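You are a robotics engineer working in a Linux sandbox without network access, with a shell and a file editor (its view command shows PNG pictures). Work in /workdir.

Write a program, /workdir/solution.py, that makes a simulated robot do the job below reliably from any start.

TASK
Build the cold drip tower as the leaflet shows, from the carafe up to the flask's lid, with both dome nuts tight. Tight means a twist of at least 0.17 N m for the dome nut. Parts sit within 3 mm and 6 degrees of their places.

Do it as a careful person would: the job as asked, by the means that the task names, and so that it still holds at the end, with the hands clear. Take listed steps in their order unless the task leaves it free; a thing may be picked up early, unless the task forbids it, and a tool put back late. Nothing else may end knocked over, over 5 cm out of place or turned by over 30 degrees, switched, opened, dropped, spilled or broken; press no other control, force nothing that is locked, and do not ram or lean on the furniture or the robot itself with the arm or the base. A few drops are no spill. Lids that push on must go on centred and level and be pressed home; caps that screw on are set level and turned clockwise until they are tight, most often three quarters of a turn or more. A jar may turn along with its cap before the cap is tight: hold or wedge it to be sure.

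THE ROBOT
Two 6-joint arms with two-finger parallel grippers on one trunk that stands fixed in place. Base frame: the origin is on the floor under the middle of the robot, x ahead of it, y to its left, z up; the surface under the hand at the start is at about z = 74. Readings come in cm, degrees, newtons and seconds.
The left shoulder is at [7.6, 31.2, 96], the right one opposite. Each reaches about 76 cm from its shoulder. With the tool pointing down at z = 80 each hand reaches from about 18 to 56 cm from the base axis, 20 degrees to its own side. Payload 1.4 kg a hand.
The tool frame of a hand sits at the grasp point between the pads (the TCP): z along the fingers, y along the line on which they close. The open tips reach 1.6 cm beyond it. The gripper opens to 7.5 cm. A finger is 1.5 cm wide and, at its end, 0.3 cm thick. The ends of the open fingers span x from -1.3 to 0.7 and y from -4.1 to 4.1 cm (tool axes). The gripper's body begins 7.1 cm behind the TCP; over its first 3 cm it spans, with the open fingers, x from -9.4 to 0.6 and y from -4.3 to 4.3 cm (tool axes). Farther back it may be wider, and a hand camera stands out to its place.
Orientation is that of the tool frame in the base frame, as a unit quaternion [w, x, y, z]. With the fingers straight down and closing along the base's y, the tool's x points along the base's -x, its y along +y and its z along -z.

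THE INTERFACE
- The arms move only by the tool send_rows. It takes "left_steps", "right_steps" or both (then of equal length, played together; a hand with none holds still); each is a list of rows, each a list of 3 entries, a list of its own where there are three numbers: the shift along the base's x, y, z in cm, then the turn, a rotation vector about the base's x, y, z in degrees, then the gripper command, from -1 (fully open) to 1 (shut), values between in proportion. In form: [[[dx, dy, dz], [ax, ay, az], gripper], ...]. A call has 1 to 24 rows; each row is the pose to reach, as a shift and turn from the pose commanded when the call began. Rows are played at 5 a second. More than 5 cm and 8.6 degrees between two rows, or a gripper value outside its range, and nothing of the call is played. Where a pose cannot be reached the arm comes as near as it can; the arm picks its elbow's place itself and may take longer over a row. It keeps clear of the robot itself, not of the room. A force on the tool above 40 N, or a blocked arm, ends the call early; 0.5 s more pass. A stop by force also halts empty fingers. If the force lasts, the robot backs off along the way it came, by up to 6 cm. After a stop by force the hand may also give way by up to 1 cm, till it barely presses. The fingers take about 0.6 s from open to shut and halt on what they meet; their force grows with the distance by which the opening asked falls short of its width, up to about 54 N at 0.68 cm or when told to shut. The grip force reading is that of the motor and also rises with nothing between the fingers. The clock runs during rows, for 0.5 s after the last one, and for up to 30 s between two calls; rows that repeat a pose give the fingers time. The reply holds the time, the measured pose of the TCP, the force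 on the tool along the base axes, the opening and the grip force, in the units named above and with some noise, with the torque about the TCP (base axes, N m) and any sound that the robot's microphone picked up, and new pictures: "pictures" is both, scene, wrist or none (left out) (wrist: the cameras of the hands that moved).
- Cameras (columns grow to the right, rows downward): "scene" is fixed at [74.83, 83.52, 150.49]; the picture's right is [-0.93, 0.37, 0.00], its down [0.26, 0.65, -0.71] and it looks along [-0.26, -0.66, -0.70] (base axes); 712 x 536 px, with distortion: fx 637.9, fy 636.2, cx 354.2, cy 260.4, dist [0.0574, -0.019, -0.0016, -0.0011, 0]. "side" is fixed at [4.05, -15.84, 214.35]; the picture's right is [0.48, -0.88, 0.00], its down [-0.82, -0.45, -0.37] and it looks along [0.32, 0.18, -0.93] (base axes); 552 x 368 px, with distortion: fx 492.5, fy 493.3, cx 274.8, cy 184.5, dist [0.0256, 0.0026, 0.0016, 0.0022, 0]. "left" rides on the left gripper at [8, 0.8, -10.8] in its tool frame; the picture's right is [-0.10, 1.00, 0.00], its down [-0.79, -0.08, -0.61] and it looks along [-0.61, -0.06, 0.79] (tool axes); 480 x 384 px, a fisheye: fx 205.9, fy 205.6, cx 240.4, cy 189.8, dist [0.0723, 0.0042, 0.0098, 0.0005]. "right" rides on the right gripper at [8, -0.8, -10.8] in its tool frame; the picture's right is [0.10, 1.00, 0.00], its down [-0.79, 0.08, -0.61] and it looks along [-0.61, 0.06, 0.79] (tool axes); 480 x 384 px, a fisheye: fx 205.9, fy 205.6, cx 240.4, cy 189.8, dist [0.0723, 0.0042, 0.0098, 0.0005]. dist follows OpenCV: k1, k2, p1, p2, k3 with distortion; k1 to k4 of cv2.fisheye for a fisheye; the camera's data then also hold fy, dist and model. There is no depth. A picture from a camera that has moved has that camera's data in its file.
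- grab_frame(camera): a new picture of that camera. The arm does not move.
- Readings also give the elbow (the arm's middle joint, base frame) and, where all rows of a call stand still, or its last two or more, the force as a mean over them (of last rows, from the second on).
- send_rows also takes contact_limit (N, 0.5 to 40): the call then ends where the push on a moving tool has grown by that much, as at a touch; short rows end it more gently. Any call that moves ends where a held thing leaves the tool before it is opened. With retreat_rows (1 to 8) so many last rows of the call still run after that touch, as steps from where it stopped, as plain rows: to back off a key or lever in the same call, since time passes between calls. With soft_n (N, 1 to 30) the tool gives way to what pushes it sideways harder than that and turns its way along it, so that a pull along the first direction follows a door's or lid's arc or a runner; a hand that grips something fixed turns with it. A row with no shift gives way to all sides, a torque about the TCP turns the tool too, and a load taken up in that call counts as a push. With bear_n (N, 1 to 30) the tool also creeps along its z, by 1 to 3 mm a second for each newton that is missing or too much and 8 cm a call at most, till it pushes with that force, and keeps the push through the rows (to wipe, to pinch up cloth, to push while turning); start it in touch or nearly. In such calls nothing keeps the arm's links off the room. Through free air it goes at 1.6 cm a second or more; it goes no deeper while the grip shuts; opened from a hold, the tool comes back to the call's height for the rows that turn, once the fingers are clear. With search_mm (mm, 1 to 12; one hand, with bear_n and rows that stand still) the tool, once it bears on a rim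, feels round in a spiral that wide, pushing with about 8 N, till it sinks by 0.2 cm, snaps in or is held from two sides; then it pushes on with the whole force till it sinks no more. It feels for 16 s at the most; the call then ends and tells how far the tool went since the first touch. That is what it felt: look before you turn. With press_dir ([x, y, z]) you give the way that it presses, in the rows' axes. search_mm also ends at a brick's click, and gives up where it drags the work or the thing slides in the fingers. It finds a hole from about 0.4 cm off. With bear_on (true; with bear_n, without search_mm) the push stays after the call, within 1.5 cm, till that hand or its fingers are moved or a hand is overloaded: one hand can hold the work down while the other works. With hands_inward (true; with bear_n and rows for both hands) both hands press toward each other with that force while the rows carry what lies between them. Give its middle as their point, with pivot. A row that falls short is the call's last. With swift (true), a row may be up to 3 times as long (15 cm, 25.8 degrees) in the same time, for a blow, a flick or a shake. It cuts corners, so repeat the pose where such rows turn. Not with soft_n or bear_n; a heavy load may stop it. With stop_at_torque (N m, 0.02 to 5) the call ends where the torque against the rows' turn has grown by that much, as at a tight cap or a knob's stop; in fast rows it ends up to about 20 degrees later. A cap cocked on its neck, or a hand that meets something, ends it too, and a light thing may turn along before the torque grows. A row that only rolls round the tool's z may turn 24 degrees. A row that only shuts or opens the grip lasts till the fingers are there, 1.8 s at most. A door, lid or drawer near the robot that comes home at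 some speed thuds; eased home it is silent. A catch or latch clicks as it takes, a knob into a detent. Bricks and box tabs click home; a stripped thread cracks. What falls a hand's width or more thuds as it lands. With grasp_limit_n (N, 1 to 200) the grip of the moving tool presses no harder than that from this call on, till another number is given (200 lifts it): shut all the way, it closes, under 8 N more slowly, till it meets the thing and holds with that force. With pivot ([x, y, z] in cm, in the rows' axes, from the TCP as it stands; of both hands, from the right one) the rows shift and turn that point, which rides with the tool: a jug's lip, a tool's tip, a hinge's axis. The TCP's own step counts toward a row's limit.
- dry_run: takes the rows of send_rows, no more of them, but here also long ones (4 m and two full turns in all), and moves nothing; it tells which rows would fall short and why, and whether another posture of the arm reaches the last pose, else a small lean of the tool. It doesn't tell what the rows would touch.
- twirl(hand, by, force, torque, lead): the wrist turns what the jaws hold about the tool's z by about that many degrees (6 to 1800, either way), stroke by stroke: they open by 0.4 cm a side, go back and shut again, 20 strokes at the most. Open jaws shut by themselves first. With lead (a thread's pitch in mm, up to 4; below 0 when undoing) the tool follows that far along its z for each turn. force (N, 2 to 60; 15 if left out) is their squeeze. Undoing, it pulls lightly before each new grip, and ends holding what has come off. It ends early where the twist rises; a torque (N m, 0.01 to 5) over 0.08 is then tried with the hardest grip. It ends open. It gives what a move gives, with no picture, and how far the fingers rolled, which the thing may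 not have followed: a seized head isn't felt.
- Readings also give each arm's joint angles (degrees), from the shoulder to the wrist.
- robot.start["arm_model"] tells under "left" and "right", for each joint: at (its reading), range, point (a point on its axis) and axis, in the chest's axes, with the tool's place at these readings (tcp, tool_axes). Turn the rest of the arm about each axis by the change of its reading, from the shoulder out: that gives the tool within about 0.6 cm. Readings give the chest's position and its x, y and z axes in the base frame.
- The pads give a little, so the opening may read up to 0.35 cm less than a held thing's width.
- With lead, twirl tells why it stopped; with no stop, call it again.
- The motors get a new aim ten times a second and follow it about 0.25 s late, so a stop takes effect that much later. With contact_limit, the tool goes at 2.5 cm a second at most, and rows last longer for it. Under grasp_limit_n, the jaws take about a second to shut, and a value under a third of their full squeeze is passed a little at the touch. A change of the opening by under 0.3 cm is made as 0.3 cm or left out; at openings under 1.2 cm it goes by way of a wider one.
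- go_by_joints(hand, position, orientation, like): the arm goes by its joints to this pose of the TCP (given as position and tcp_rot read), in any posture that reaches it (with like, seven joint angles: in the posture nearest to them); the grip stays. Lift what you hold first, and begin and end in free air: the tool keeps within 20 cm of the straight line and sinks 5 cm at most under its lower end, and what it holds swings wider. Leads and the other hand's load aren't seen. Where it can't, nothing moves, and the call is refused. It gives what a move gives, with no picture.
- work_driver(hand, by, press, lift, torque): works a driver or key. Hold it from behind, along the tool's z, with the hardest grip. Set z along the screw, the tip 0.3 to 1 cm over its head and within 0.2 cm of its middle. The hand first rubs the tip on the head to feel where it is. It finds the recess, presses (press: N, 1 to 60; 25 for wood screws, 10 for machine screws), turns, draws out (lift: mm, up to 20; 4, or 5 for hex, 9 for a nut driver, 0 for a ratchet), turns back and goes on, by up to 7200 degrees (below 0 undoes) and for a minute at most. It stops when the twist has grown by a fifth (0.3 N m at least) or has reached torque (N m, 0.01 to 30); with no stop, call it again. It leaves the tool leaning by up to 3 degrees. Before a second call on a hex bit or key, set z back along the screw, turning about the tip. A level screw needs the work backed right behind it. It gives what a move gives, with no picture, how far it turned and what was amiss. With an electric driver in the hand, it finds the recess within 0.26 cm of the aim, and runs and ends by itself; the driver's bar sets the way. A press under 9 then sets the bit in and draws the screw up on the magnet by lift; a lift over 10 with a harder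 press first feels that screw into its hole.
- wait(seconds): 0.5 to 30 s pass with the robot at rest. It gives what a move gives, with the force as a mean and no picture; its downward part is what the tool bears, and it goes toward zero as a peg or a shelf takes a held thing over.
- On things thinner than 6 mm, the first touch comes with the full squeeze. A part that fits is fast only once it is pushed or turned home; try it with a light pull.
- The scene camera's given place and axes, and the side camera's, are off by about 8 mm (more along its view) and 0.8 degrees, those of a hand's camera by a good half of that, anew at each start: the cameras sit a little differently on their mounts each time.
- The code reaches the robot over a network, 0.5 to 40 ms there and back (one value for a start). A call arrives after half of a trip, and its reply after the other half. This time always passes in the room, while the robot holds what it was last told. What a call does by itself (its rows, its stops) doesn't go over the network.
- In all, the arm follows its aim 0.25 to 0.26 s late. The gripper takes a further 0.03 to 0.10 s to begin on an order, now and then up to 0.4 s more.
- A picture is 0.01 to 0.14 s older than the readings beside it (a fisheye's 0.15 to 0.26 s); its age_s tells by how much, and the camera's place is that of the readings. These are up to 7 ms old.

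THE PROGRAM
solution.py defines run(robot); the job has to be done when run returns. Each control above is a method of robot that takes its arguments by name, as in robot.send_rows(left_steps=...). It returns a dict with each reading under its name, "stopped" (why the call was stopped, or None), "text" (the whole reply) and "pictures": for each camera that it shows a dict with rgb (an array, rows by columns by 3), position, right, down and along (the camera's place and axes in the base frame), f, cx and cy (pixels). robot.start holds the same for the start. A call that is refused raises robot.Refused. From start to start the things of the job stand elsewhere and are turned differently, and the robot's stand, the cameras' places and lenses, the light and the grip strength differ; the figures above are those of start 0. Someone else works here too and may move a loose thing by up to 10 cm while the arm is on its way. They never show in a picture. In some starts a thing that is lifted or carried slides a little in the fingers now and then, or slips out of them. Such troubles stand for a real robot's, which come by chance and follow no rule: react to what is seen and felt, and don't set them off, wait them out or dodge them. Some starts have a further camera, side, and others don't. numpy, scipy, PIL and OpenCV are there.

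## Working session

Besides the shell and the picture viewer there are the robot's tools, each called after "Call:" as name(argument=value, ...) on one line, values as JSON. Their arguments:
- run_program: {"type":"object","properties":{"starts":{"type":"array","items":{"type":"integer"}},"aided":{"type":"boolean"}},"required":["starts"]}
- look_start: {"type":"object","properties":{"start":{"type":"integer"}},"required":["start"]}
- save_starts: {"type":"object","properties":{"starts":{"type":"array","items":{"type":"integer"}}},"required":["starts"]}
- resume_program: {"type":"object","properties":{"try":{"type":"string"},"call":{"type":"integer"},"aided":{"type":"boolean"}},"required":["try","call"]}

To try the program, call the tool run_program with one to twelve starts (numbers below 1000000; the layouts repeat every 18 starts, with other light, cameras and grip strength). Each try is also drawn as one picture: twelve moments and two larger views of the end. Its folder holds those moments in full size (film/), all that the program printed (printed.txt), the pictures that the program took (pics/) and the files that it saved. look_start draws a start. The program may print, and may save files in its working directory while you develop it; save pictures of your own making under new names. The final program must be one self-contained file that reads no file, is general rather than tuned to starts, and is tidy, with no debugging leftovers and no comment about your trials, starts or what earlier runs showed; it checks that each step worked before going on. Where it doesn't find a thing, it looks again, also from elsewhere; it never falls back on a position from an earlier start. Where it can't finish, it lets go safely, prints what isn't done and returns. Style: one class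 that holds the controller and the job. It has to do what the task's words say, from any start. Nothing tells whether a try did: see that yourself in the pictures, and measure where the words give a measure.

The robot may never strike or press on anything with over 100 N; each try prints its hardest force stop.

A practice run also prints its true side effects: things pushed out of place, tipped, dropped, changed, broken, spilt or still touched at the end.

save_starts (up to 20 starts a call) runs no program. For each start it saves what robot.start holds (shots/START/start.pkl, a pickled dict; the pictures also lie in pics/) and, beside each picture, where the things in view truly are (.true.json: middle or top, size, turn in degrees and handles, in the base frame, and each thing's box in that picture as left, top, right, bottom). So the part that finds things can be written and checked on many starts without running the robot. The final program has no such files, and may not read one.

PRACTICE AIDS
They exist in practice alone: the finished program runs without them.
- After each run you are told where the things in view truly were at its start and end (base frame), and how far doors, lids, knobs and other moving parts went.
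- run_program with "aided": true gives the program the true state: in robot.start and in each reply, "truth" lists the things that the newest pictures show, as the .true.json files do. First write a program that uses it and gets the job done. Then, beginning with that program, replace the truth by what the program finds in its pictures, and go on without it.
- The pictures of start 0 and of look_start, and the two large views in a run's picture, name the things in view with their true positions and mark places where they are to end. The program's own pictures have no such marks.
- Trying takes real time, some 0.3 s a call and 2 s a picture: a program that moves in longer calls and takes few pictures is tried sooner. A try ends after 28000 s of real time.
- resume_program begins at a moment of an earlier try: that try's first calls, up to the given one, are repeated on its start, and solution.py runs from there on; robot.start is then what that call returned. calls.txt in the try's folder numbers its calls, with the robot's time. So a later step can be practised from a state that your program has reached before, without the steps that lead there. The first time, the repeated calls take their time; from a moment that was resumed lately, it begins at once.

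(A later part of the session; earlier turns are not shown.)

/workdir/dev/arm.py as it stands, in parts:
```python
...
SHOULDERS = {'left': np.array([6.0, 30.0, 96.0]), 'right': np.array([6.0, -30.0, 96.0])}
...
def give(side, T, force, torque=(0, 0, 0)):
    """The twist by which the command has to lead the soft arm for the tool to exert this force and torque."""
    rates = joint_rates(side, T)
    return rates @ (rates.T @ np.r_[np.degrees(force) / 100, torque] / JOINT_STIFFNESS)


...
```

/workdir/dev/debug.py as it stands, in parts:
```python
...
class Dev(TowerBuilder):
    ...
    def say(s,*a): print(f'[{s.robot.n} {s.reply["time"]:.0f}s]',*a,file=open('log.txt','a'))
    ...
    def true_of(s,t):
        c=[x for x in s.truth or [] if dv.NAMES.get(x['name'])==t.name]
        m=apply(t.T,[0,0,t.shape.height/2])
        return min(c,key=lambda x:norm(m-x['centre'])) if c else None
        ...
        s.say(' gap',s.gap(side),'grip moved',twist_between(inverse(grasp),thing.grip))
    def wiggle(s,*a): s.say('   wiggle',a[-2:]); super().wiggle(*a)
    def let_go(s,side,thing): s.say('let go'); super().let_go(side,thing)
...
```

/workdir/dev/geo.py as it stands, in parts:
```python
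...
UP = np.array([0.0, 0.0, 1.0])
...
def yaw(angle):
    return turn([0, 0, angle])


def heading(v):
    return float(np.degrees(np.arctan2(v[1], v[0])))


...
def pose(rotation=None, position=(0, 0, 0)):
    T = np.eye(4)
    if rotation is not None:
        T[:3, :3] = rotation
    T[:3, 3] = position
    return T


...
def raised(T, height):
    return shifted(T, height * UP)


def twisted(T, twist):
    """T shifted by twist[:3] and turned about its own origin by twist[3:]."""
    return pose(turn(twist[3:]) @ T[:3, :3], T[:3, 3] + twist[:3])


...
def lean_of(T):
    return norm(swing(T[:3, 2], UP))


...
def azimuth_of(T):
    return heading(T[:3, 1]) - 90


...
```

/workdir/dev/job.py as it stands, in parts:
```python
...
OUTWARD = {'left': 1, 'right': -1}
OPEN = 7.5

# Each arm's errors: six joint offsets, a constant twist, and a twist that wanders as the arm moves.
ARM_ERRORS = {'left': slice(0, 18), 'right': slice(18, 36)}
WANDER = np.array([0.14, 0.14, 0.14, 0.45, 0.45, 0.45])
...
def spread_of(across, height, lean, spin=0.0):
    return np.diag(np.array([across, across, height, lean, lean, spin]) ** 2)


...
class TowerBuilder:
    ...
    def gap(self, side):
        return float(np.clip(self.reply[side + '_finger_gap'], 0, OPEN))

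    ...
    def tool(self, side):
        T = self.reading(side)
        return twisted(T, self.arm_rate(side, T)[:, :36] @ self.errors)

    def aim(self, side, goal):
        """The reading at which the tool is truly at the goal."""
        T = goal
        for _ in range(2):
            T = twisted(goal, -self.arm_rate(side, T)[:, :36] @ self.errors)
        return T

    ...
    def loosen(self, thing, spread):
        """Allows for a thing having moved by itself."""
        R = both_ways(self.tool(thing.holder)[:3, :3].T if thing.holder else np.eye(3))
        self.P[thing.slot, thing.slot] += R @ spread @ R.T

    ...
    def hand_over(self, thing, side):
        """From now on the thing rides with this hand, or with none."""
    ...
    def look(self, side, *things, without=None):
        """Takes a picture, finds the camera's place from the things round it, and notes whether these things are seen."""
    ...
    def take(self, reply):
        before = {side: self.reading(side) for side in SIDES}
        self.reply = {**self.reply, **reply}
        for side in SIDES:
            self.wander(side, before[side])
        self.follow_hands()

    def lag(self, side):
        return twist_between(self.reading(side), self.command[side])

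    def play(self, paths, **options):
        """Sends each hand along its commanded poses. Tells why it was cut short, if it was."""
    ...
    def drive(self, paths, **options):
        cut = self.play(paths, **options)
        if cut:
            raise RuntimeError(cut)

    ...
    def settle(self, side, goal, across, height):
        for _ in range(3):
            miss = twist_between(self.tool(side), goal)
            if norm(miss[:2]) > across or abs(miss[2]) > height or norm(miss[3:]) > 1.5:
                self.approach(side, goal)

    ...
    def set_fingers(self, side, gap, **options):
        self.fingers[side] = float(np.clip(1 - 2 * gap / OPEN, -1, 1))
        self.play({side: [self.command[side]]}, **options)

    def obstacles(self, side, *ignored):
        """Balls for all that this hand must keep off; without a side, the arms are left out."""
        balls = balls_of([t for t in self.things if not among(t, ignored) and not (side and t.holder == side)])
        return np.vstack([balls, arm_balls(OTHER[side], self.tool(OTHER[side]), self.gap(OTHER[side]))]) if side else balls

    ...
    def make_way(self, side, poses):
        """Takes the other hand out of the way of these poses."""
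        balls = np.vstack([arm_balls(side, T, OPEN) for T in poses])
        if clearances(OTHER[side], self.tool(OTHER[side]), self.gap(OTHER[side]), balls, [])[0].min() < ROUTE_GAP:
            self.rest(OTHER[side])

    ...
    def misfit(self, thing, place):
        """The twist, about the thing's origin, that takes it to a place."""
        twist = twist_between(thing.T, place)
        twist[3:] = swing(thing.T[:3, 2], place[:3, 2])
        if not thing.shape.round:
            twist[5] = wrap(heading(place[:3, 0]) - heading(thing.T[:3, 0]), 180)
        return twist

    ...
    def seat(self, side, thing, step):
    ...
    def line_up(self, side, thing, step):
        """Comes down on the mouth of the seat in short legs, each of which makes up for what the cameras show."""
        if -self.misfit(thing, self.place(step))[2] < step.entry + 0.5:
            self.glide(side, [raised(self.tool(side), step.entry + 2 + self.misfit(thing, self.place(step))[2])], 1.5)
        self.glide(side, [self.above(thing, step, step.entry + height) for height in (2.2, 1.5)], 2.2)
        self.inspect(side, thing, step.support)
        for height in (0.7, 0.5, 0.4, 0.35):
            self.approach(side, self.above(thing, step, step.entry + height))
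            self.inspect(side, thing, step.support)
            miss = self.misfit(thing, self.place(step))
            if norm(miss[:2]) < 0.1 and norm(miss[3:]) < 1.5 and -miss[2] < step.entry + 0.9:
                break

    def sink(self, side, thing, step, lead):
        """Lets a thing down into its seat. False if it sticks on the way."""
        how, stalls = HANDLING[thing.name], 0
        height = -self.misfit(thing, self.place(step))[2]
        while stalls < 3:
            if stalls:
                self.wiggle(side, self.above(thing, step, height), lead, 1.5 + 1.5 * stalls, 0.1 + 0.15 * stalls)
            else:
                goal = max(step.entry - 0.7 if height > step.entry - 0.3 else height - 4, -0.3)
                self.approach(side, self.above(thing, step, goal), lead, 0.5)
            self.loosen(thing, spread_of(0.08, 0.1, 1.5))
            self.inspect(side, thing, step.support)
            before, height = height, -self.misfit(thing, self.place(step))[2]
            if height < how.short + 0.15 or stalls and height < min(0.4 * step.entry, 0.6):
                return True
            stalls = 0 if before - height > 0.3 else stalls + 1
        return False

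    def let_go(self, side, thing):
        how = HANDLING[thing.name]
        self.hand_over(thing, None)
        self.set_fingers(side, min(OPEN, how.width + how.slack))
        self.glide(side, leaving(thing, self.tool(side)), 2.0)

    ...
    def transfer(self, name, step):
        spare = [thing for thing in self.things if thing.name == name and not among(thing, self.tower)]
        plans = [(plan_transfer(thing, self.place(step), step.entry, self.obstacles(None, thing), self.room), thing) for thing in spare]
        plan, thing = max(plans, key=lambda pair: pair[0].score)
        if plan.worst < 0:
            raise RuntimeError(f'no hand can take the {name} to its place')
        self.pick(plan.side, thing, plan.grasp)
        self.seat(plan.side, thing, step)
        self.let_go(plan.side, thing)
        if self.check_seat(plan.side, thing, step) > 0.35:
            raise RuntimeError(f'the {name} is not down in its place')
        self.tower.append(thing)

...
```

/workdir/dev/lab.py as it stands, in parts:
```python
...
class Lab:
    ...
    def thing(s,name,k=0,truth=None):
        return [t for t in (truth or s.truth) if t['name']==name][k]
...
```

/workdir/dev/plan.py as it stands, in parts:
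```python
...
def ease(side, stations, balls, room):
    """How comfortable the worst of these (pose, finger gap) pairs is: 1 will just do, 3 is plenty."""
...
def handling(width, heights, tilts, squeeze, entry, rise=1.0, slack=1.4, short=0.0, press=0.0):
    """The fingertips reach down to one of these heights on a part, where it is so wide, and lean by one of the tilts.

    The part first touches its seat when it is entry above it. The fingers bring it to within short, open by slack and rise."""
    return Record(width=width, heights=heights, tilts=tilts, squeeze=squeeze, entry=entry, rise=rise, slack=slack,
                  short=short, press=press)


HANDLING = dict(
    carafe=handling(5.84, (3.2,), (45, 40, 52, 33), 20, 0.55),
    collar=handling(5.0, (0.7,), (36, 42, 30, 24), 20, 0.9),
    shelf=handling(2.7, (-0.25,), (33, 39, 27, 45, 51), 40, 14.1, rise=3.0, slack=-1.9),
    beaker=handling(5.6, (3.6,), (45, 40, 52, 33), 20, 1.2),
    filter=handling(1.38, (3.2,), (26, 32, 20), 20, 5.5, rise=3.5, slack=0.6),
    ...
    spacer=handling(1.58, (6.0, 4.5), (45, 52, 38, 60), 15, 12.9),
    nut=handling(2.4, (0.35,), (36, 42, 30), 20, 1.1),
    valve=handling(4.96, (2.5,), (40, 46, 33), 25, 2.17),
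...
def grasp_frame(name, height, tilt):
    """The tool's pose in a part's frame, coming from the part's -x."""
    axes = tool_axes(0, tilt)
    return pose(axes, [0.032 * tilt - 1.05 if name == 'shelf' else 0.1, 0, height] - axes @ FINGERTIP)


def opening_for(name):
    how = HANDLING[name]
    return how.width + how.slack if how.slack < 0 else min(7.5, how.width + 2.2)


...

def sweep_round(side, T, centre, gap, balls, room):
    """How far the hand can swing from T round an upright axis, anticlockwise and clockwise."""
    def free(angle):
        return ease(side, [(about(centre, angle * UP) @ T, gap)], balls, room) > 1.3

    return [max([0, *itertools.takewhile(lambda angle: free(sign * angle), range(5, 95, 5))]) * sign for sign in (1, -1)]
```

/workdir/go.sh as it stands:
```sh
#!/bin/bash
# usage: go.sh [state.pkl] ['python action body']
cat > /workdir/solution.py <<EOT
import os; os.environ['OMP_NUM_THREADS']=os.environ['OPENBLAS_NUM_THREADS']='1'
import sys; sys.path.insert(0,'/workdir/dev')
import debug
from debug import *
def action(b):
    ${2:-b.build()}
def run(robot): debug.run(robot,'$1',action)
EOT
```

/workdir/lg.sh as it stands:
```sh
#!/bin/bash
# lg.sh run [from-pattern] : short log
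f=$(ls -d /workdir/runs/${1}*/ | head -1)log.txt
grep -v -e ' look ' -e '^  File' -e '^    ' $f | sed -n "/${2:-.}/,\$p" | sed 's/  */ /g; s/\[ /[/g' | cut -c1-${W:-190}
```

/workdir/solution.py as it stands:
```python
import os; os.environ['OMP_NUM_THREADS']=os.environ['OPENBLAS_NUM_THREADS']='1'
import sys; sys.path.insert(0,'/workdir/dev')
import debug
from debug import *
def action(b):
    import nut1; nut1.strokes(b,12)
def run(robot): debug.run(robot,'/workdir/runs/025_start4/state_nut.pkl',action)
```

```bash
cd /workdir; W=260 ./lg.sh 026; grep look runs/026_start4/log.txt | head -8
```

```text
[425 434s] stroke 0 az -28->-93 tq [0.06 -0.04 0.05] F [-3.4 -0.9 -2.8] lag [0.07 0.23 0.03 0.36 0.26 0.3 ] miss [-0.04 -0. -0.64 -0.11 -0.16] true [43.8, 12.4, 102.3] 70.0 0 []
[431 441s] gap 2.31
[433 444s] stroke 1 az -13->-93 tq [0.06 0.07 0.03] F [-2. -0.7 0.1] lag [0.12 0.13 -0.44 0.33 0.53 -0.35] miss [-0.19 0.07 -0.54 -0.91 2.8 ] true [43.8, 12.4, 102.3] -10.0 0 []
[438 450s] gap 2.34
[440 453s] stroke 2 az -13->-93 tq [-0.01 0.12 0.08] F [-2.7 -0.9 0.2] lag [0.11 0.09 -0.33 0.45 0.49 -0.15] miss [-0.02 0.09 -0.6 3.17 -0.17] true [43.8, 12.4, 102.3] -90.0 0 []
[446 460s] gap 2.29
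[448 463s] stroke 3 az -13->-93 tq [-0.04 0.1 0.04] F [-2.1 0.3 -0.5] lag [0.11 0.16 -0.41 0.7 0.57 -0.25] miss [0. -0.02 -0.57 0.89 -0.08] true [43.8, 12.4, 102.2] -169.0 0 []
[455 471s] gap 2.31
[457 474s] stroke 4 az -13->-93 tq [0.03 -0.08 0.02] F [-3.6 -0.1 0.7] lag [0.07 0.23 -0.33 0.37 0.55 -0. ] miss [-0.01 -0.09 -0.56 -0.51 -1.75] true [43.8, 12.4, 102.2] 110.0 0 []
[463 480s] gap 2.34
[465 483s] stroke 5 az -13->-93 tq [0.04 0.03 0.04] F [-1.9 -0.3 0.1] lag [0.09 0.28 -0.26 0.52 0.4 -0.22] miss [-0.01 -0.12 -0.54 -1.76 0.44] true [43.8, 12.4, 102.2] 30.0 0 []
[470 489s] gap 2.29
[472 492s] stroke 6 az -13->-93 tq [0.05 0.01 0.01] F [2.6 0. 1.7] lag [0.12 0.09 -0.4 0.47 0.81 -0.13] miss [0.03 -0.03 -0.5 -0.16 -0.42] true [43.8, 12.4, 102.2] -49.0 0 []
[477 498s] gap 2.31
[479 501s] stroke 7 az -13->-93 tq [-0.01 -0.12 0.07] F [-2.8 0.3 0.5] lag [0.07 0.1 -0.26 0.34 0.69 -0.31] miss [0. -0.05 -0.48 -0.5 -1.14] true [43.8, 12.4, 102.1] -130.0 0 []
[484 507s] gap 2.34
[486 510s] stroke 8 az -13->-93 tq [0.01 -0.06 0. ] F [-2.5 -0.1 -0.5] lag [0.04 0.14 -0.27 0.29 0.52 -0.1 ] miss [0.01 -0.07 -0.45 -1.45 -0.86] true [43.8, 12.4, 102.1] 151.0 0 []
[492 517s] gap 2.29
[494 520s] stroke 9 az -13->-93 tq [0.02 -0.08 0.05] F [-2.1 -0.1 -0.6] lag [0.08 0.21 -0.39 0.77 0.73 -0.19] miss [-0. -0.13 -0.46 -1.12 -0.81] true [43.8, 12.4, 102.1] 71.0 0 []
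[499 526s] gap 2.31
[501 529s] stroke 10 az -13->-93 tq [-0.01 0.01 0.03] F [-3. -1.1 -0.9] lag [0.05 0.07 -0.13 0.07 0.56 -0.36] miss [-0.02 -0.05 -0.39 -1.42 -0.16] true [43.8, 12.4, 102.0] -10.0 0 []
[506 535s] gap 2.34
[508 538s] stroke 11 az -13->-93 tq [0.01 0.04 0.03] F [-2.5 0.6 0.6] lag [0.07 0.12 -0.31 0.2 0.59 -0.28] miss [-0.03 -0.08 -0.38 -1.14 -0.62] true [43.8, 12.4, 102.0] -89.0 0 []
[514 545s] gap 2.29
[425 434s]   f202 look l shel:0.82/91 spac:0.89/74 shel:0.89/63 beak:0.80/12 base:0.92/70 nut:0.78/62 err[ 0.41 -0.64  0.09] lean 0.2/0
[428 437s]   f203 look l shel:0.88/219 spac:0.84/66 shel:0.86/107 beak:0.93/56 base:0.80/71 nut:1.00/72 err[ 0.42 -0.64  0.09] lean 0.5/0
[433 444s]   f204 look l shel:0.82/96 spac:0.89/72 shel:0.93/62 beak:- base:0.81/68 nut:0.66/61 err[ 0.51 -0.73 -0.02] lean 2.9/0
[436 447s]   f205 look l shel:0.85/221 spac:0.84/66 shel:0.84/110 beak:0.92/60 base:0.74/67 nut:0.95/76 err[ 0.52 -0.67  0.01] lean 2.2/0
[440 453s]   f206 look l shel:0.86/94 spac:0.89/72 shel:0.91/62 beak:0.90/12 base:0.83/70 nut:0.68/63 err[ 0.39 -0.66  0.03] lean 3.2/0
[443 456s]   f207 look l shel:0.88/217 spac:0.87/66 shel:0.84/107 beak:0.96/59 base:0.76/70 nut:0.96/68 err[ 0.4  -0.62  0.04] lean 1.4/0
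[448 463s]   f208 look l shel:0.82/95 spac:0.88/72 shel:0.92/62 beak:0.78/13 base:0.91/67 nut:0.75/65 err[ 0.37 -0.6   0.1 ] lean 0.9/0
[451 466s]   f209 look l shel:0.82/219 spac:0.91/66 shel:0.84/107 beak:0.94/59 base:0.74/72 nut:0.93/72 err[ 0.38 -0.61  0.11] lean 0.4/0
```

View /workdir/v/s.png

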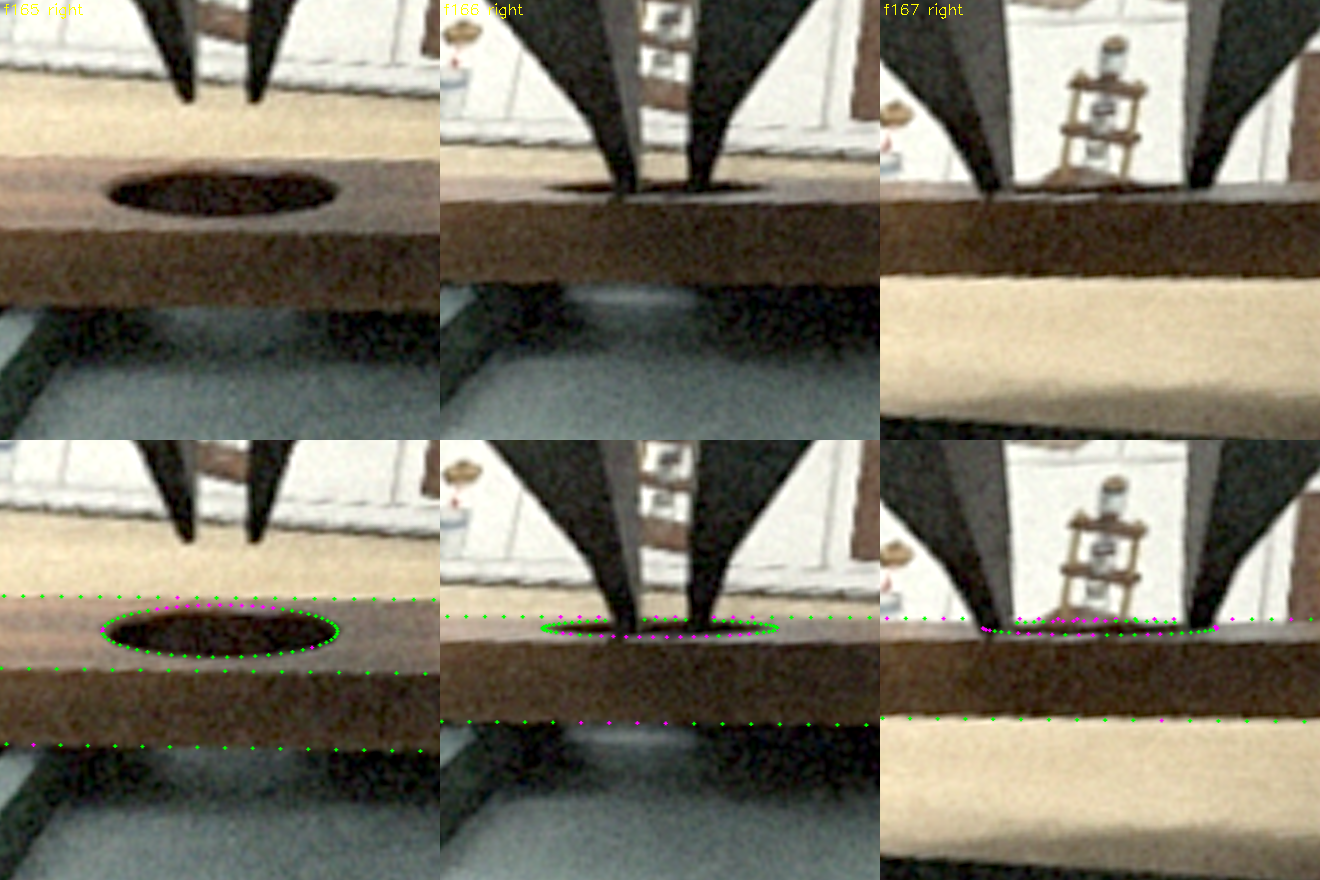

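```bash
cd /workdir/dev
python3 - <<'E'
p=open('plan.py').read()
a=p.index('def sweep_round')
p=p[:a]+'''def turning_pose(place, azimuth, tilt):
    return pose(yaw(azimuth), place[:3, 3]) @ grasp_frame('nut', HANDLING['nut'].heights[0], tilt)


def widest_stroke(side, place, balls, room):
    """The tilt at which the hand can swing farthest round a nut, and the azimuths at which that swing begins and ends."""
    bearing, strokes = heading(place[:3, 3] - SHOULDERS[side]), []
    for tilt, bias in itertools.product((36, 44, 52, 28), (0, 30, -30)):
        def free(azimuth):
            return ease(side, [(raised(turning_pose(place, azimuth, tilt), h), opening_for('nut')) for h in (0.3, 0.9)], balls, room) > 1.3

        ends = [list(itertools.takewhile(free, bearing + np.arange(bias, sign * 71, sign * 5))) for sign in (1, -1)]
        strokes += [Record(tilt=tilt, first=ends[0][-1], last=ends[1][-1])] if ends[0] else []
    return max(strokes, key=lambda stroke: stroke.first - stroke.last, default=None)
'''
open('plan.py','w').write(p)
j=open('job.py').read()
j=j.replace('''    def let_go(self, side, thing):
''','''    def swing_round(self, side, nut, step, tilt, azimuth, push, stride, **options):
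        """Swings the hand round a nut to this azimuth, bearing down with this force, once the fingers have opened or shut."""
        place, begin = raised(self.place(step), self.height(nut, step)), azimuth_of(self.tool(side))
        goals = [turning_pose(place, a, tilt) for a in np.linspace(begin, azimuth, 2 + int(abs(azimuth - begin) / stride))[1:]]
        rows = [twisted(self.aim(side, raised(T, SAG)), give(side, T, -push * UP)) for T in goals]
        return self.play({side: [self.command[side]] + rows + rows[-1:]}, swift=True, **options)

    def screw(self, side, nut, step):
        """Turns a nut down stroke by stroke till two strokes in a row are stopped by its twist."""
        stroke = widest_stroke(side, self.place(step), self.obstacles(None, nut), self.room)
        self.make_way(side, [turning_pose(self.place(step), a, stroke.tilt) for a in np.linspace(stroke.first, stroke.last, 7)])
        tilt, stops = 180 - lean_of(self.tool(side)), 0
        for count in range(60):
            self.fingers[side] = 1.0
            cut = self.swing_round(side, nut, step, tilt, stroke.last, 1.5, 12, grasp_limit_n=NUT_SQUEEZE, stop_at_torque=NUT_TORQUE)
            self.note_stroke(side, nut, step, cut)
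            stops = stops + 1 if cut else 0
            if stops == 2:
                return
            self.hand_over(nut, None)
            self.fingers[side], tilt = 1 - 2 * opening_for('nut') / OPEN, stroke.tilt
            self.swing_round(side, nut, step, tilt, stroke.first, 0, 20)
            self.loosen(nut, spread_of(0.03, 0.06, 0.5))
            self.look(side, step.support, nut)
            self.settle(side, turning_pose(raised(self.place(step), self.height(nut, step)), stroke.first, tilt), 0.2, 0.2)

    def height(self, thing, step):
        return thing.T[2, 3] - self.place(step)[2, 3]

    def let_go(self, side, thing):
''')
j=j.replace("OPEN = 7.5\n","OPEN = 7.5\nSAG = 0.2\nNUT_SQUEEZE, NUT_TORQUE = 20, 0.22\n")
j=j.replace("-self.misfit(thing, self.place(step))[2]","self.height(thing, step)")
open('job.py','w').write(j)
d=open('debug.py').read()
d=d.replace("    def wiggle(s,*a)","""    def note_stroke(s,side,nut,step,cut):
        r=s.reply; x=s.true_of(nut)
        s.say('stroke az %.0f'%azimuth_of(s.tool(side)),'tq',r[side+'_torque'],'F',r[side+'_contact_force'],'gap',s.gap(side),'grip',r[side+'_gripper_force'],'h %.2f'%s.height(nut,step),x and (x['centre'][2],x['yaw']),[q for q in r if 'sound' in q or 'hear' in q])
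        if cut: s.say(r['text'])
    def wiggle(s,*a)""")
open('debug.py','w').write(d)
E
cd ..; ./go.sh /workdir/runs/025_start4/state_nut.pkl 'N=b.nut; b.screw(N.side,N.thing,N.step); b.save("tight")'
```

```text
(no output)
```

Call:
resume_program(try="025_start4", call=423, aided=true)

```text
start 4: the program ran to its end; ended at 578 s after 60 calls; force stops 0; side effects: tower nut0 is still touched; picture: runs/027_start4/film.png
truly, at the start (base frame, cm): drip tower base middle [43.0, 4.6, 87.8], turned 84.0 degrees; small carafe middle [46.5, 45.6, 78.7], turned -89.0 degrees; drip collar middle [37.0, 45.5, 75.5], turned -89.0 degrees; tower shelf middle [54.3, -20.3, 75.9], turned 100.0 degrees; tower shelf middle [41.3, -23.1, 76.2], turned -89.0 degrees; spacer tube middle [33.9, -13.3, 79.6], turned -89.0 degrees; spacer tube middle [34.3, -33.3, 79.6], turned -89.0 degrees; grounds beaker middle [46.7, 37.1, 78.0], turned -89.0 degrees; stem filter middle [37.2, 37.0, 76.7], turned -89.0 degrees; spreader dish middle [37.3, 28.5, 75.2], turned -89.0 degrees; drip valve middle [32.6, -23.3, 76.4], turned -89.0 degrees; flask seal middle [27.6, 41.3, 75.5], turned -89.0 degrees; water flask middle [46.8, 28.6, 79.1], turned -89.0 degrees; flask lid middle [27.7, 32.3, 75.9], turned -89.0 degrees; dome nut middle [28.2, -15.9, 75.6], turned 91.0 degrees; dome nut middle [28.6, -30.9, 75.6], turned 91.0 degrees
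truly, at the end (base frame, cm): drip tower base middle [43.1, 4.6, 87.8], turned 84.0 degrees; small carafe middle [43.1, 4.6, 79.9], turned -78.0 degrees; drip collar middle [43.2, 4.6, 84.4], turned -106.0 degrees; tower shelf middle [43.1, 4.6, 99.8], turned 84.0 degrees; tower shelf middle [43.0, 4.7, 88.1], turned -96.0 degrees; spacer tube middle [43.9, 12.3, 93.9], turned -64.0 degrees; spacer tube middle [42.3, -3.1, 94.0], turned -7.0 degrees; grounds beaker middle [42.9, 4.6, 91.1], turned -67.0 degrees; stem filter middle [42.8, 4.7, 91.4], turned -133.0 degrees; spreader dish middle [43.0, 4.7, 94.9], turned -89.0 degrees; drip valve middle [32.6, -23.3, 76.4], turned -89.0 degrees; flask seal middle [27.6, 41.3, 75.5], turned -89.0 degrees; water flask middle [46.8, 28.6, 79.1], turned -89.0 degrees; flask lid middle [27.7, 32.3, 75.9], turned -89.0 degrees; dome nut middle [43.9, 12.4, 101.6], turned 122.0 degrees; dome nut middle [28.6, -30.9, 75.6], turned 91.0 degrees
parts 9 wall 301 cpu 5
```

```bash
cd /workdir; W=220 ./lg.sh 027
```

```text
[425 438s] stroke az -96 tq [-0.04, -0.08, 0.04] F [-3.3, -0.3, -3.2] gap 2.29 grip 16.4 h 0.65 (102.3, 135.0) []
[430 448s] stroke az -95 tq [-0.06, -0.05, 0.05] F [-3.1, -1.7, -0.5] gap 2.31 grip 16.7 h 0.64 (102.3, 68.0) []
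[434 456s] stroke az -95 tq [-0.01, -0.05, 0.08] F [-5.8, -0.5, 0.6] gap 2.34 grip 16.6 h 0.60 (102.3, -73.0) []
[437 464s] stroke az -95 tq [-0.01, 0.2, 0.03] F [-2.3, -0.7, 0.6] gap 2.29 grip 15.7 h 0.54 (102.2, 148.0) []
[440 471s] stroke az -95 tq [-0.08, 0.02, 0.02] F [-2.5, -0.5, -0.3] gap 2.31 grip 16.5 h 0.49 (102.2, 9.0) []
[444 480s] stroke az -95 tq [-0.06, -0.01, 0.03] F [-3.1, -1.2, -0.1] gap 2.31 grip 16.5 h 0.43 (102.1, -131.0) []
[448 489s] stroke az -95 tq [-0.05, 0.13, 0.04] F [-1.6, -0.6, 0.0] gap 2.29 grip 16.2 h 0.37 (102.1, 89.0) []
[451 496s] stroke az -95 tq [0.03, 0.15, 0.03] F [-1.0, -1.3, 1.4] gap 2.31 grip 16.2 h 0.32 (102.0, -51.0) []
[454 504s] stroke az -95 tq [0.02, -0.05, 0.08] F [-6.5, -2.2, -0.2] gap 2.31 grip 16.0 h 0.28 (102.0, 169.0) []
[457 512s] stroke az -95 tq [-0.02, 0.1, 0.03] F [2.1, -0.8, 1.0] gap 2.29 grip 16.5 h 0.24 (101.9, 30.0) []
[460 519s] stroke az -95 tq [-0.04, -0.04, 0.06] F [-5.1, -0.1, 0.7] gap 2.31 grip 16.4 h 0.19 (101.9, -110.0) []
[463 527s] stroke az -95 tq [-0.01, 0.06, 0.03] F [-2.0, -1.6, 0.5] gap 2.29 grip 16.4 h 0.13 (101.8, 111.0) []
[466 535s] stroke az -95 tq [0.02, 0.11, 0.03] F [-2.5, -0.7, -0.3] gap 2.29 grip 16.1 h 0.09 (101.8, -26.0) []
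[469 543s] stroke az -95 tq [-0.06, 0.12, 0.03] F [-2.1, -1.8, 0.5] gap 2.34 grip 16.2 h 0.01 (101.7, -166.0) []
[472 551s] stroke az -95 tq [0.0, 0.09, 0.04] F [-4.0, -2.4, -0.6] gap 2.29 grip 16.7 h -0.03 (101.7, 54.0) []
[476 560s] stroke az -95 tq [0.08, 0.06, 0.07] F [-3.3, -2.1, 0.9] gap 2.29 grip 16.6 h -0.08 (101.6, -83.0) []
[479 569s] CUT stopped in row 14 (left hand): the torque grew by the amount asked; the commanded pose is now the measured one
[479 569s] stroke az -78 tq [-0.03, -0.02, -0.09] F [2.2, 1.9, 4.4] gap 2.31 grip 17.0 h -0.12 (101.6, 136.0) []
[479 569s] time: 569.1
left_position: [43.4, 13.11, 103.72]
left_tcp_rot: [0.378, 0.582, 0.675, -0.252]
left_contact_force: [2.2, 1.9, 4.4]
left_torque: [-0.03, -0.02, -0.09]
left_finger_gap: 2.31
left_gripper_force: 17.0
left_joint angles: [10.9, 7.7, 0.0, 93.4, 47.4, 43.6, -56.9]
left_elbow: [11.4, 29.0, 122.21]
right_position: [31.85, -26.24, 103.48]
right_tcp_rot: [0.2, 0.062, 0.978, -0.024]
right_contact_force: [0.3, -0.4, 0.3]
right_torque: [-0.01, -0.01, 0.0]
right_finger_gap: 0.81
right_gripper_force: 0.1
right_joint angles: [10.9, -12.1, 0.0, 103.1, 67.2, 98.3, 16.6]
right_elbow: [2.62, -30.7, 121.8]
left joints allow a turn about the tool's z of: [60.0, -180.0]
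chest position: [-0.02, 0.01, 96.01]
chest axes: [[1.0, 0.0, 0.0001], [0.0, 1.0, -0.0001], [-0.0001, 0.0001, 1.0]]
stopped in row 14 (left hand): the torque grew by the amount asked; the commanded pose is now the measured one
[483 578s] CUT stopped in row 11 (left hand): the torque grew by the amount asked; the commanded pose is now the measured one
[483 578s] stroke az -46 tq [0.06, 0.02, 0.0] F [1.3, -0.7, 1.7] gap 2.29 grip 15.5 h -0.12 (101.6, 123.0) []
[483 578s] time: 578.2
left_position: [42.56, 12.56, 104.66]
left_tcp_rot: [0.45, 0.357, 0.801, -0.171]
left_contact_force: [1.3, -0.7, 1.7]
left_torque: [0.06, 0.02, 0.0]
left_finger_gap: 2.29
left_gripper_force: 15.5
left_joint angles: [18.5, -7.9, 0.0, 113.0, 20.3, 68.1, -18.1]
left_elbow: [4.49, 30.5, 122.11]
right_position: [31.85, -26.25, 103.49]
right_tcp_rot: [0.2, 0.063, 0.977, -0.024]
right_contact_force: [-0.2, -0.1, 0.6]
right_torque: [0.02, 0.0, 0.03]
right_finger_gap: 0.81
right_gripper_force: 0.1
right_joint angles: [10.8, -12.1, 0.0, 103.1, 67.2, 98.3, 16.6]
right_elbow: [2.59, -30.69, 121.8]
left joints allow a turn about the tool's z of: [100.0, -140.0]
chest position: [-0.01, -0.0, 96.01]
chest axes: [[1.0, 0.0, 0.0], [0.0, 1.0, 0.0], [0.0, 0.0, 1.0]]
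stopped in row 11 (left hand): the torque grew by the amount asked; the commanded pose is now the measured one
[483 578s] == saved tight
```

```bash
cd /workdir; cat > dev/nut2.py <<'E'
from debug import *
def test(b):
    N=b.nut; side,nut,step=N.side,N.thing,N.step; tilt=180-lean_of(b.tool(side)); b.say('tilt',tilt)
    for sq in (14,20,30,60):
        b.fingers[side]=1-2*4.6/7.5; b.swing_round(side,nut,step,tilt,0,0,20); b.look(side,step.support,nut); b.note_stroke(side,nut,step,None)
        b.settle(side,turning_pose(raised(b.place(step),b.height(nut,step)),0,tilt),.2,.2)
        b.fingers[side]=1.
        for a in (-12,-24,-40):
            b.swing_round(side,nut,step,tilt,a,1.5,4,grasp_limit_n=sq); b.note_stroke(side,nut,step,None); b.say('  lag',b.lag(side))
        b.take(b.robot.wait(seconds=1.0)); b.note_stroke(side,nut,step,None)
    b.look(side,step.support,nut); b.note_stroke(side,nut,step,None)
E
./go.sh /workdir/runs/027_start4/state_tight.pkl 'import nut2; nut2.test(b)'
```

```text
(no output)
```

Call:
resume_program(try="027_start4", call=483, aided=true)

```text
start 4: the program ran to its end; ended at 623 s after 30 calls; force stops 0; side effects: tower nut0 is still touched; picture: runs/028_start4/film.png
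truly, at the start (base frame, cm): drip tower base middle [43.0, 4.6, 87.8], turned 84.0 degrees; small carafe middle [46.5, 45.6, 78.7], turned -89.0 degrees; drip collar middle [37.0, 45.5, 75.5], turned -89.0 degrees; tower shelf middle [54.3, -20.3, 75.9], turned 100.0 degrees; tower shelf middle [41.3, -23.1, 76.2], turned -89.0 degrees; spacer tube middle [33.9, -13.3, 79.6], turned -89.0 degrees; spacer tube middle [34.3, -33.3, 79.6], turned -89.0 degrees; grounds beaker middle [46.7, 37.1, 78.0], turned -89.0 degrees; stem filter middle [37.2, 37.0, 76.7], turned -89.0 degrees; spreader dish middle [37.3, 28.5, 75.2], turned -89.0 degrees; drip valve middle [32.6, -23.3, 76.4], turned -89.0 degrees; flask seal middle [27.6, 41.3, 75.5], turned -89.0 degrees; water flask middle [46.8, 28.6, 79.1], turned -89.0 degrees; flask lid middle [27.7, 32.3, 75.9], turned -89.0 degrees; dome nut middle [28.2, -15.9, 75.6], turned 91.0 degrees; dome nut middle [28.6, -30.9, 75.6], turned 91.0 degrees
truly, at the end (base frame, cm): drip tower base middle [43.1, 4.6, 87.8], turned 84.0 degrees; small carafe middle [43.1, 4.6, 79.9], turned -78.0 degrees; drip collar middle [43.2, 4.6, 84.4], turned -106.0 degrees; tower shelf middle [43.0, 4.6, 99.8], turned 84.0 degrees; tower shelf middle [43.0, 4.7, 88.1], turned -96.0 degrees; spacer tube middle [43.9, 12.3, 93.9], turned -64.0 degrees; spacer tube middle [42.3, -3.1, 94.0], turned -7.0 degrees; grounds beaker middle [42.9, 4.6, 91.1], turned -67.0 degrees; stem filter middle [42.8, 4.7, 91.4], turned -133.0 degrees; spreader dish middle [43.0, 4.6, 94.9], turned -89.0 degrees; drip valve middle [32.6, -23.3, 76.4], turned -89.0 degrees; flask seal middle [27.6, 41.3, 75.5], turned -89.0 degrees; water flask middle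 [46.8, 28.6, 79.1], turned -89.0 degrees; flask lid middle [27.7, 32.3, 75.9], turned -89.0 degrees; dome nut middle [43.8, 12.4, 101.6], turned 108.0 degrees; dome nut middle [28.6, -30.9, 75.6], turned 91.0 degrees
parts 9 wall 135 cpu 2
```

```bash
cd /workdir; W=220 ./lg.sh 028
```

```text
[483 578s] tilt 51.26252456944394
[485 580s] stroke az 1 tq [-0.01, 0.02, -0.04] F [-1.7, 1.2, -1.5] gap 4.58 grip 0.0 h -0.11 (101.6, 122.0) []
[487 585s] stroke az -11 tq [-0.07, 0.03, 0.09] F [0.7, -1.3, 2.2] gap 2.29 grip 13.9 h -0.11 (101.6, 122.0) []
[487 585s] lag [-0.37 0.1 -0.76 0.47 1.49 -1.38]
[488 587s] stroke az -22 tq [-0.1, 0.04, 0.16] F [0.9, -1.5, 1.5] gap 2.31 grip 15.2 h -0.11 (101.6, 122.0) []
[488 587s] lag [-0.49 0.18 -0.82 0.84 1.49 -2. ]
[489 589s] stroke az -38 tq [-0.14, -0.03, 0.04] F [-1.4, 0.3, 0.0] gap 2.29 grip 13.4 h -0.11 (101.6, 122.0) []
[489 589s] lag [-0.25 0.04 -0.74 0.53 1.98 -1.51]
[490 590s] stroke az -38 tq [0.05, -0.08, 0.08] F [-2.1, -0.8, -0.4] gap 2.29 grip 14.3 h -0.11 (101.6, 122.0) []
[492 592s] stroke az 1 tq [-0.02, 0.02, -0.04] F [-0.5, 1.8, -1.0] gap 4.6 grip 0.0 h -0.10 (101.6, 122.0) []
[494 597s] stroke az -11 tq [0.01, 0.07, 0.19] F [2.0, -2.6, 3.4] gap 2.29 grip 16.4 h -0.10 (101.6, 122.0) []
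[494 597s] lag [-0.7 0.19 -0.77 1.11 1.9 -1.45]
[495 598s] stroke az -22 tq [-0.12, -0.01, 0.12] F [0.9, -1.3, 0.9] gap 2.31 grip 18.7 h -0.10 (101.6, 122.0) []
[495 598s] lag [-0.54 0.19 -0.78 1.24 1.8 -1.58]
[496 600s] stroke az -39 tq [-0.12, 0.01, 0.04] F [-0.4, -0.4, 0.7] gap 2.29 grip 16.7 h -0.10 (101.6, 122.0) []
[496 600s] lag [-0.29 0.04 -0.74 0.56 2.16 -0.89]
[497 602s] stroke az -39 tq [-0.06, -0.06, 0.04] F [0.3, -0.9, -0.2] gap 2.29 grip 17.3 h -0.10 (101.6, 122.0) []
[499 603s] stroke az 0 tq [-0.03, -0.04, -0.1] F [0.2, 1.2, -1.2] gap 4.6 grip 0.1 h -0.09 (101.6, 122.0) []
[501 608s] stroke az -10 tq [-0.08, -0.01, 0.08] F [1.3, -0.9, 0.1] gap 2.26 grip 26.5 h -0.09 (101.6, 122.0) []
[501 608s] lag [-0.47 0.16 -0.76 0.95 1.72 -1.71]
[502 609s] stroke az -22 tq [-0.13, 0.14, 0.25] F [0.9, -1.1, 2.6] gap 2.26 grip 27.2 h -0.09 (101.6, 122.0) []
[502 609s] lag [-0.55 0.23 -0.82 1.29 1.72 -2.43]
[503 611s] stroke az -38 tq [-0.09, 0.03, 0.09] F [-0.1, -0.2, -0.1] gap 2.29 grip 27.8 h -0.09 (101.6, 122.0) []
[503 611s] lag [-0.31 0.05 -0.76 0.94 2.07 -1.38]
[504 613s] stroke az -38 tq [-0.18, 0.02, 0.03] F [-0.5, 0.3, 0.0] gap 2.29 grip 28.1 h -0.09 (101.6, 122.0) []
[506 614s] stroke az 1 tq [0.0, 0.12, -0.01] F [2.2, -0.4, 1.2] gap 4.6 grip 0.1 h -0.08 (101.6, 118.0) []
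[509 618s] stroke az -10 tq [-0.11, 0.06, 0.22] F [0.1, -1.9, 1.7] gap 2.29 grip 54.5 h -0.08 (101.6, 118.0) []
[509 618s] lag [-0.56 0.2 -0.8 1.63 1.64 -2.54]
[510 620s] stroke az -21 tq [-0.09, 0.03, 0.35] F [0.2, -1.0, 1.7] gap 2.24 grip 54.2 h -0.08 (101.6, 118.0) []
[510 620s] lag [-0.6 0.27 -0.84 1.63 1.53 -2.73]
[511 622s] stroke az -37 tq [-0.11, 0.07, 0.39] F [-0.2, -1.6, -0.8] gap 2.29 grip 55.0 h -0.08 (101.6, 118.0) []
[511 622s] lag [-0.41 0.16 -0.85 1.84 1.78 -2.8 ]
[512 624s] stroke az -37 tq [-0.16, 0.09, 0.33] F [-0.3, -1.4, 0.6] gap 2.29 grip 54.9 h -0.08 (101.6, 118.0) []
[513 624s] stroke az -37 tq [-0.16, 0.09, 0.33] F [-0.3, -1.4, 0.6] gap 2.29 grip 54.9 h -0.08 (101.6, 108.0) []
```

```bash
cd /workdir/dev
python3 - <<'E'
j=open('job.py').read()
a=j.index("    def screw(self"); b=j.index("    def height(self")
j=j[:a]+'''    def screw(self, side, nut, step):
        """Turns a nut down stroke by stroke; at the end the fingers slip on it. Gives the twist that it has then taken."""
        stroke = widest_stroke(side, self.place(step), self.obstacles(None, nut), self.room)
        self.make_way(side, [turning_pose(self.place(step), a, stroke.tilt) for a in np.linspace(stroke.first, stroke.last, 7)])
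        tilt, turned, twists, idle = 180 - lean_of(self.tool(side)), 0, [], []
        while turned < 3600:
            begin, low = azimuth_of(self.tool(side)), self.height(nut, step) < 0.25
            self.fingers[side] = 1.0
            for azimuth in np.linspace(begin, stroke.last, 4 if low else 2)[1:]:
                self.swing_round(side, nut, step, tilt, azimuth, 1.5, grasp_limit_n=200 if low else HANDLING['nut'].squeeze)
                (twists if low else idle).append(self.reply[side + '_torque'][2])
                self.note_stroke(side, nut, step, None)
            turned += begin - stroke.last
            twist = np.median(twists[-5:]) - np.median(idle or [0.05]) if len(twists) >= 5 else 0
            if twist > NUT_TORQUE + 0.03:
                break
            self.hand_over(nut, None)
            self.fingers[side], tilt = 1 - 2 * opening_for('nut') / OPEN, stroke.tilt
            self.swing_round(side, nut, step, tilt, stroke.first, 0)
            self.loosen(nut, spread_of(0.03, 0.06, 0.5))
            self.look(side, step.support, nut)
            self.settle(side, turning_pose(raised(self.place(step), self.height(nut, step)), stroke.first, tilt), 0.2, 0.2)
        return twist

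'''+j[b:]
j=j.replace("def swing_round(self, side, nut, step, tilt, azimuth, push, stride, **options)","def swing_round(self, side, nut, step, tilt, azimuth, push, **options)").replace("abs(azimuth - begin) / stride","abs(azimuth - begin) / 19")
j=j.replace("return self.play({side: [self.command[side]] + rows + rows[-1:]}, swift=True","self.drive({side: [self.command[side]] + rows + rows[-1:]}, swift=True")
j=j.replace("NUT_SQUEEZE, NUT_TORQUE = 20, 0.22","NUT_TORQUE = 0.17")
j=j.replace("""        self.seat(plan.side, thing, step)
""","""        self.seat(plan.side, thing, step)
        if name == 'nut':
            self.screw(plan.side, thing, step)
""")
j=j.replace("        self.hand_over(thing, None)\n        self.set_fingers(side, min(OPEN","        self.hand_over(thing, None)\n        self.set_fingers(side, min(OPEN")
j=j.replace("""            if height < how.short + 0.15 or stalls and height < min(0.4 * step.entry, 0.6):""","""            if height < how.short + 0.15 or stalls and height < how.short + min(0.4 * (step.entry - how.short), 0.6):""")
open('job.py','w').write(j)
p=open('plan.py').read()
p=p.replace("nut=handling(2.4, (0.35,), (36, 42, 30), 20, 1.1)","nut=handling(2.4, (0.35,), (36, 42, 30), 20, 1.1, short=0.65)")
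open('plan.py','w').write(p)
E
cd ..; ./go.sh /workdir/runs/027_start4/state_tight.pkl 'N=b.nut; b.say(b.screw(N.side,N.thing,N.step)); b.let_go(N.side,N.thing); b.check_seat(N.side,N.thing,N.step); b.tower.append(N.thing); b.build()'
```

```text
(no output)
```

Call:
resume_program(try="027_start4", call=483, aided=true)

```text
start 4: the program ran to its end; ended at 637 s after 49 calls; force stops 0; side effects: tower nut1 is still touched; picture: runs/029_start4/film.png
truly, at the start (base frame, cm): drip tower base middle [43.0, 4.6, 87.8], turned 84.0 degrees; small carafe middle [46.5, 45.6, 78.7], turned -89.0 degrees; drip collar middle [37.0, 45.5, 75.5], turned -89.0 degrees; tower shelf middle [54.3, -20.3, 75.9], turned 100.0 degrees; tower shelf middle [41.3, -23.1, 76.2], turned -89.0 degrees; spacer tube middle [33.9, -13.3, 79.6], turned -89.0 degrees; spacer tube middle [34.3, -33.3, 79.6], turned -89.0 degrees; grounds beaker middle [46.7, 37.1, 78.0], turned -89.0 degrees; stem filter middle [37.2, 37.0, 76.7], turned -89.0 degrees; spreader dish middle [37.3, 28.5, 75.2], turned -89.0 degrees; drip valve middle [32.6, -23.3, 76.4], turned -89.0 degrees; flask seal middle [27.6, 41.3, 75.5], turned -89.0 degrees; water flask middle [46.8, 28.6, 79.1], turned -89.0 degrees; flask lid middle [27.7, 32.3, 75.9], turned -89.0 degrees; dome nut middle [28.2, -15.9, 75.6], turned 91.0 degrees; dome nut middle [28.6, -30.9, 75.6], turned 91.0 degrees
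truly, at the end (base frame, cm): drip tower base middle [43.1, 4.6, 87.8], turned 84.0 degrees; small carafe middle [43.1, 4.6, 79.9], turned -78.0 degrees; drip collar middle [43.2, 4.6, 84.4], turned -106.0 degrees; tower shelf middle [43.1, 4.6, 99.8], turned 84.0 degrees; tower shelf middle [43.0, 4.7, 88.1], turned -96.0 degrees; spacer tube middle [43.9, 12.3, 93.9], turned -64.0 degrees; spacer tube middle [42.3, -3.1, 93.9], turned -7.0 degrees; grounds beaker middle [42.9, 4.6, 91.1], turned -67.0 degrees; stem filter middle [42.8, 4.7, 91.4], turned -133.0 degrees; spreader dish middle [43.0, 4.7, 94.9], turned -89.0 degrees; drip valve middle [32.6, -23.3, 76.4], turned -89.0 degrees; flask seal middle [27.6, 41.3, 75.5], turned -89.0 degrees; water flask middle [46.8, 28.6, 79.1], turned -89.0 degrees; flask lid middle [27.7, 32.3, 75.9], turned -89.0 degrees; dome nut middle [43.9, 12.4, 101.6], turned 105.0 degrees; dome nut middle [42.3, -3.1, 102.3], turned -5.0 degrees
RuntimeError('right hand out of reach, approached as far as the arm can') at part 11
parts 10 wall 125 cpu 6
```

```bash
cd /workdir; W=150 ./lg.sh 029
```

```text
[484 580s] stroke az -60 tq [-0.06, -0.01, 0.43] F [-4.1, -1.4, -3.2] gap 2.24 grip 54.9 h -0.12 (101.6, 123.0) []
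[485 581s] stroke az -77 tq [-0.1, 0.19, 0.2] F [-1.6, -1.2, -1.1] gap 2.29 grip 54.7 h -0.12 (101.6, 123.0) []
[486 582s] stroke az -93 tq [-0.07, 0.01, 0.59] F [-4.1, -1.7, -0.2] gap 2.26 grip 54.8 h -0.12 (101.6, 123.0) []
[490 588s] stroke az 0 tq [-0.17, 0.0, 0.3] F [1.1, -3.3, 0.8] gap 2.24 grip 55.4 h -0.11 (101.6, 107.0) []
[491 589s] stroke az -46 tq [-0.12, 0.1, 0.3] F [-1.5, -1.0, -0.9] gap 2.29 grip 54.9 h -0.11 (101.6, 107.0) []
[492 591s] stroke az -94 tq [-0.03, 0.1, -0.07] F [-2.6, 1.7, 0.7] gap 2.03 grip 54.7 h -0.11 (101.6, 107.0) []
[492 591s] 0.25
[492 591s] let go
[496 593s] check nut:- err[0.24 -0.54 0.03] lean 0.3/0
[496 593s] miss [-0.01 -0.05 0.12 0.34 0.05 -0. ] true [0.8 7.8 26.4] F [-1.3, -1.6, -1.4] lag [0.19 0. -0.02] gap 3.82
[496 593s] == saved 10
[496 593s] pick nut right az 70 tilt 36
[505 605s] gap 2.29 grip moved [-0.1 -0.01 -0.16 -0.92 -0.9 0.49]
[505 605s] seat nut
[510 615s] miss [0.97 0.71 -3.9 1.37 0.11 -0. ] true [-1.8 -8.5 30.3] F [2.2, 1.3, 0.4] lag [0.09 0.06 0.39] gap 2.29
[513 616s] miss [0.25 -0.06 -2.86 0.72 0.38 -0. ] true [-1.1 -7.7 29.3] F [0.0, -0.3, 0.3] lag [0.15 0.05 -0.14] gap 2.29
[516 618s] miss [0.11 0.02 -1.15 0.79 -0.88 0. ] true [-0.9 -7.8 27.6] F [1.7, 1.1, 0.1] lag [0.22 0.07 0.57] gap 2.29
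[519 620s] miss [0.08 0.05 -1.43 0.47 -0.39 0. ] true [-0.8 -7.7 28.1] F [5.2, 3.8, 1.9] lag [0.23 -0.02 0.61] gap 2.29
[522 621s] miss [-0.07 -0.02 -0.82 0.41 0.37 -0. ] true [-0.8 -7.7 27.3] F [1.8, 0.5, -0.3] lag [0.24 0.05 0.52] gap 2.29
[525 623s] miss [-0.06 -0.04 -0.7 0.17 1.34 -0. ] true [-0.8 -7.7 27.1] F [-1.1, 0.6, 1.1] lag [0.19 -0.04 -0.35] gap 2.29
[528 631s] stroke az -28 tq [0.0, 0.03, 0.03] F [-1.0, -4.3, -2.7] gap 2.29 grip 16.6 h 0.59 (102.3, 60.0) []
[532 637s] CUT right hand out of reach, approached as far as the arm can
Traceback (most recent call last):
RuntimeError: right hand out of reach, approached as far as the arm can
[532 637s] == saved end
```

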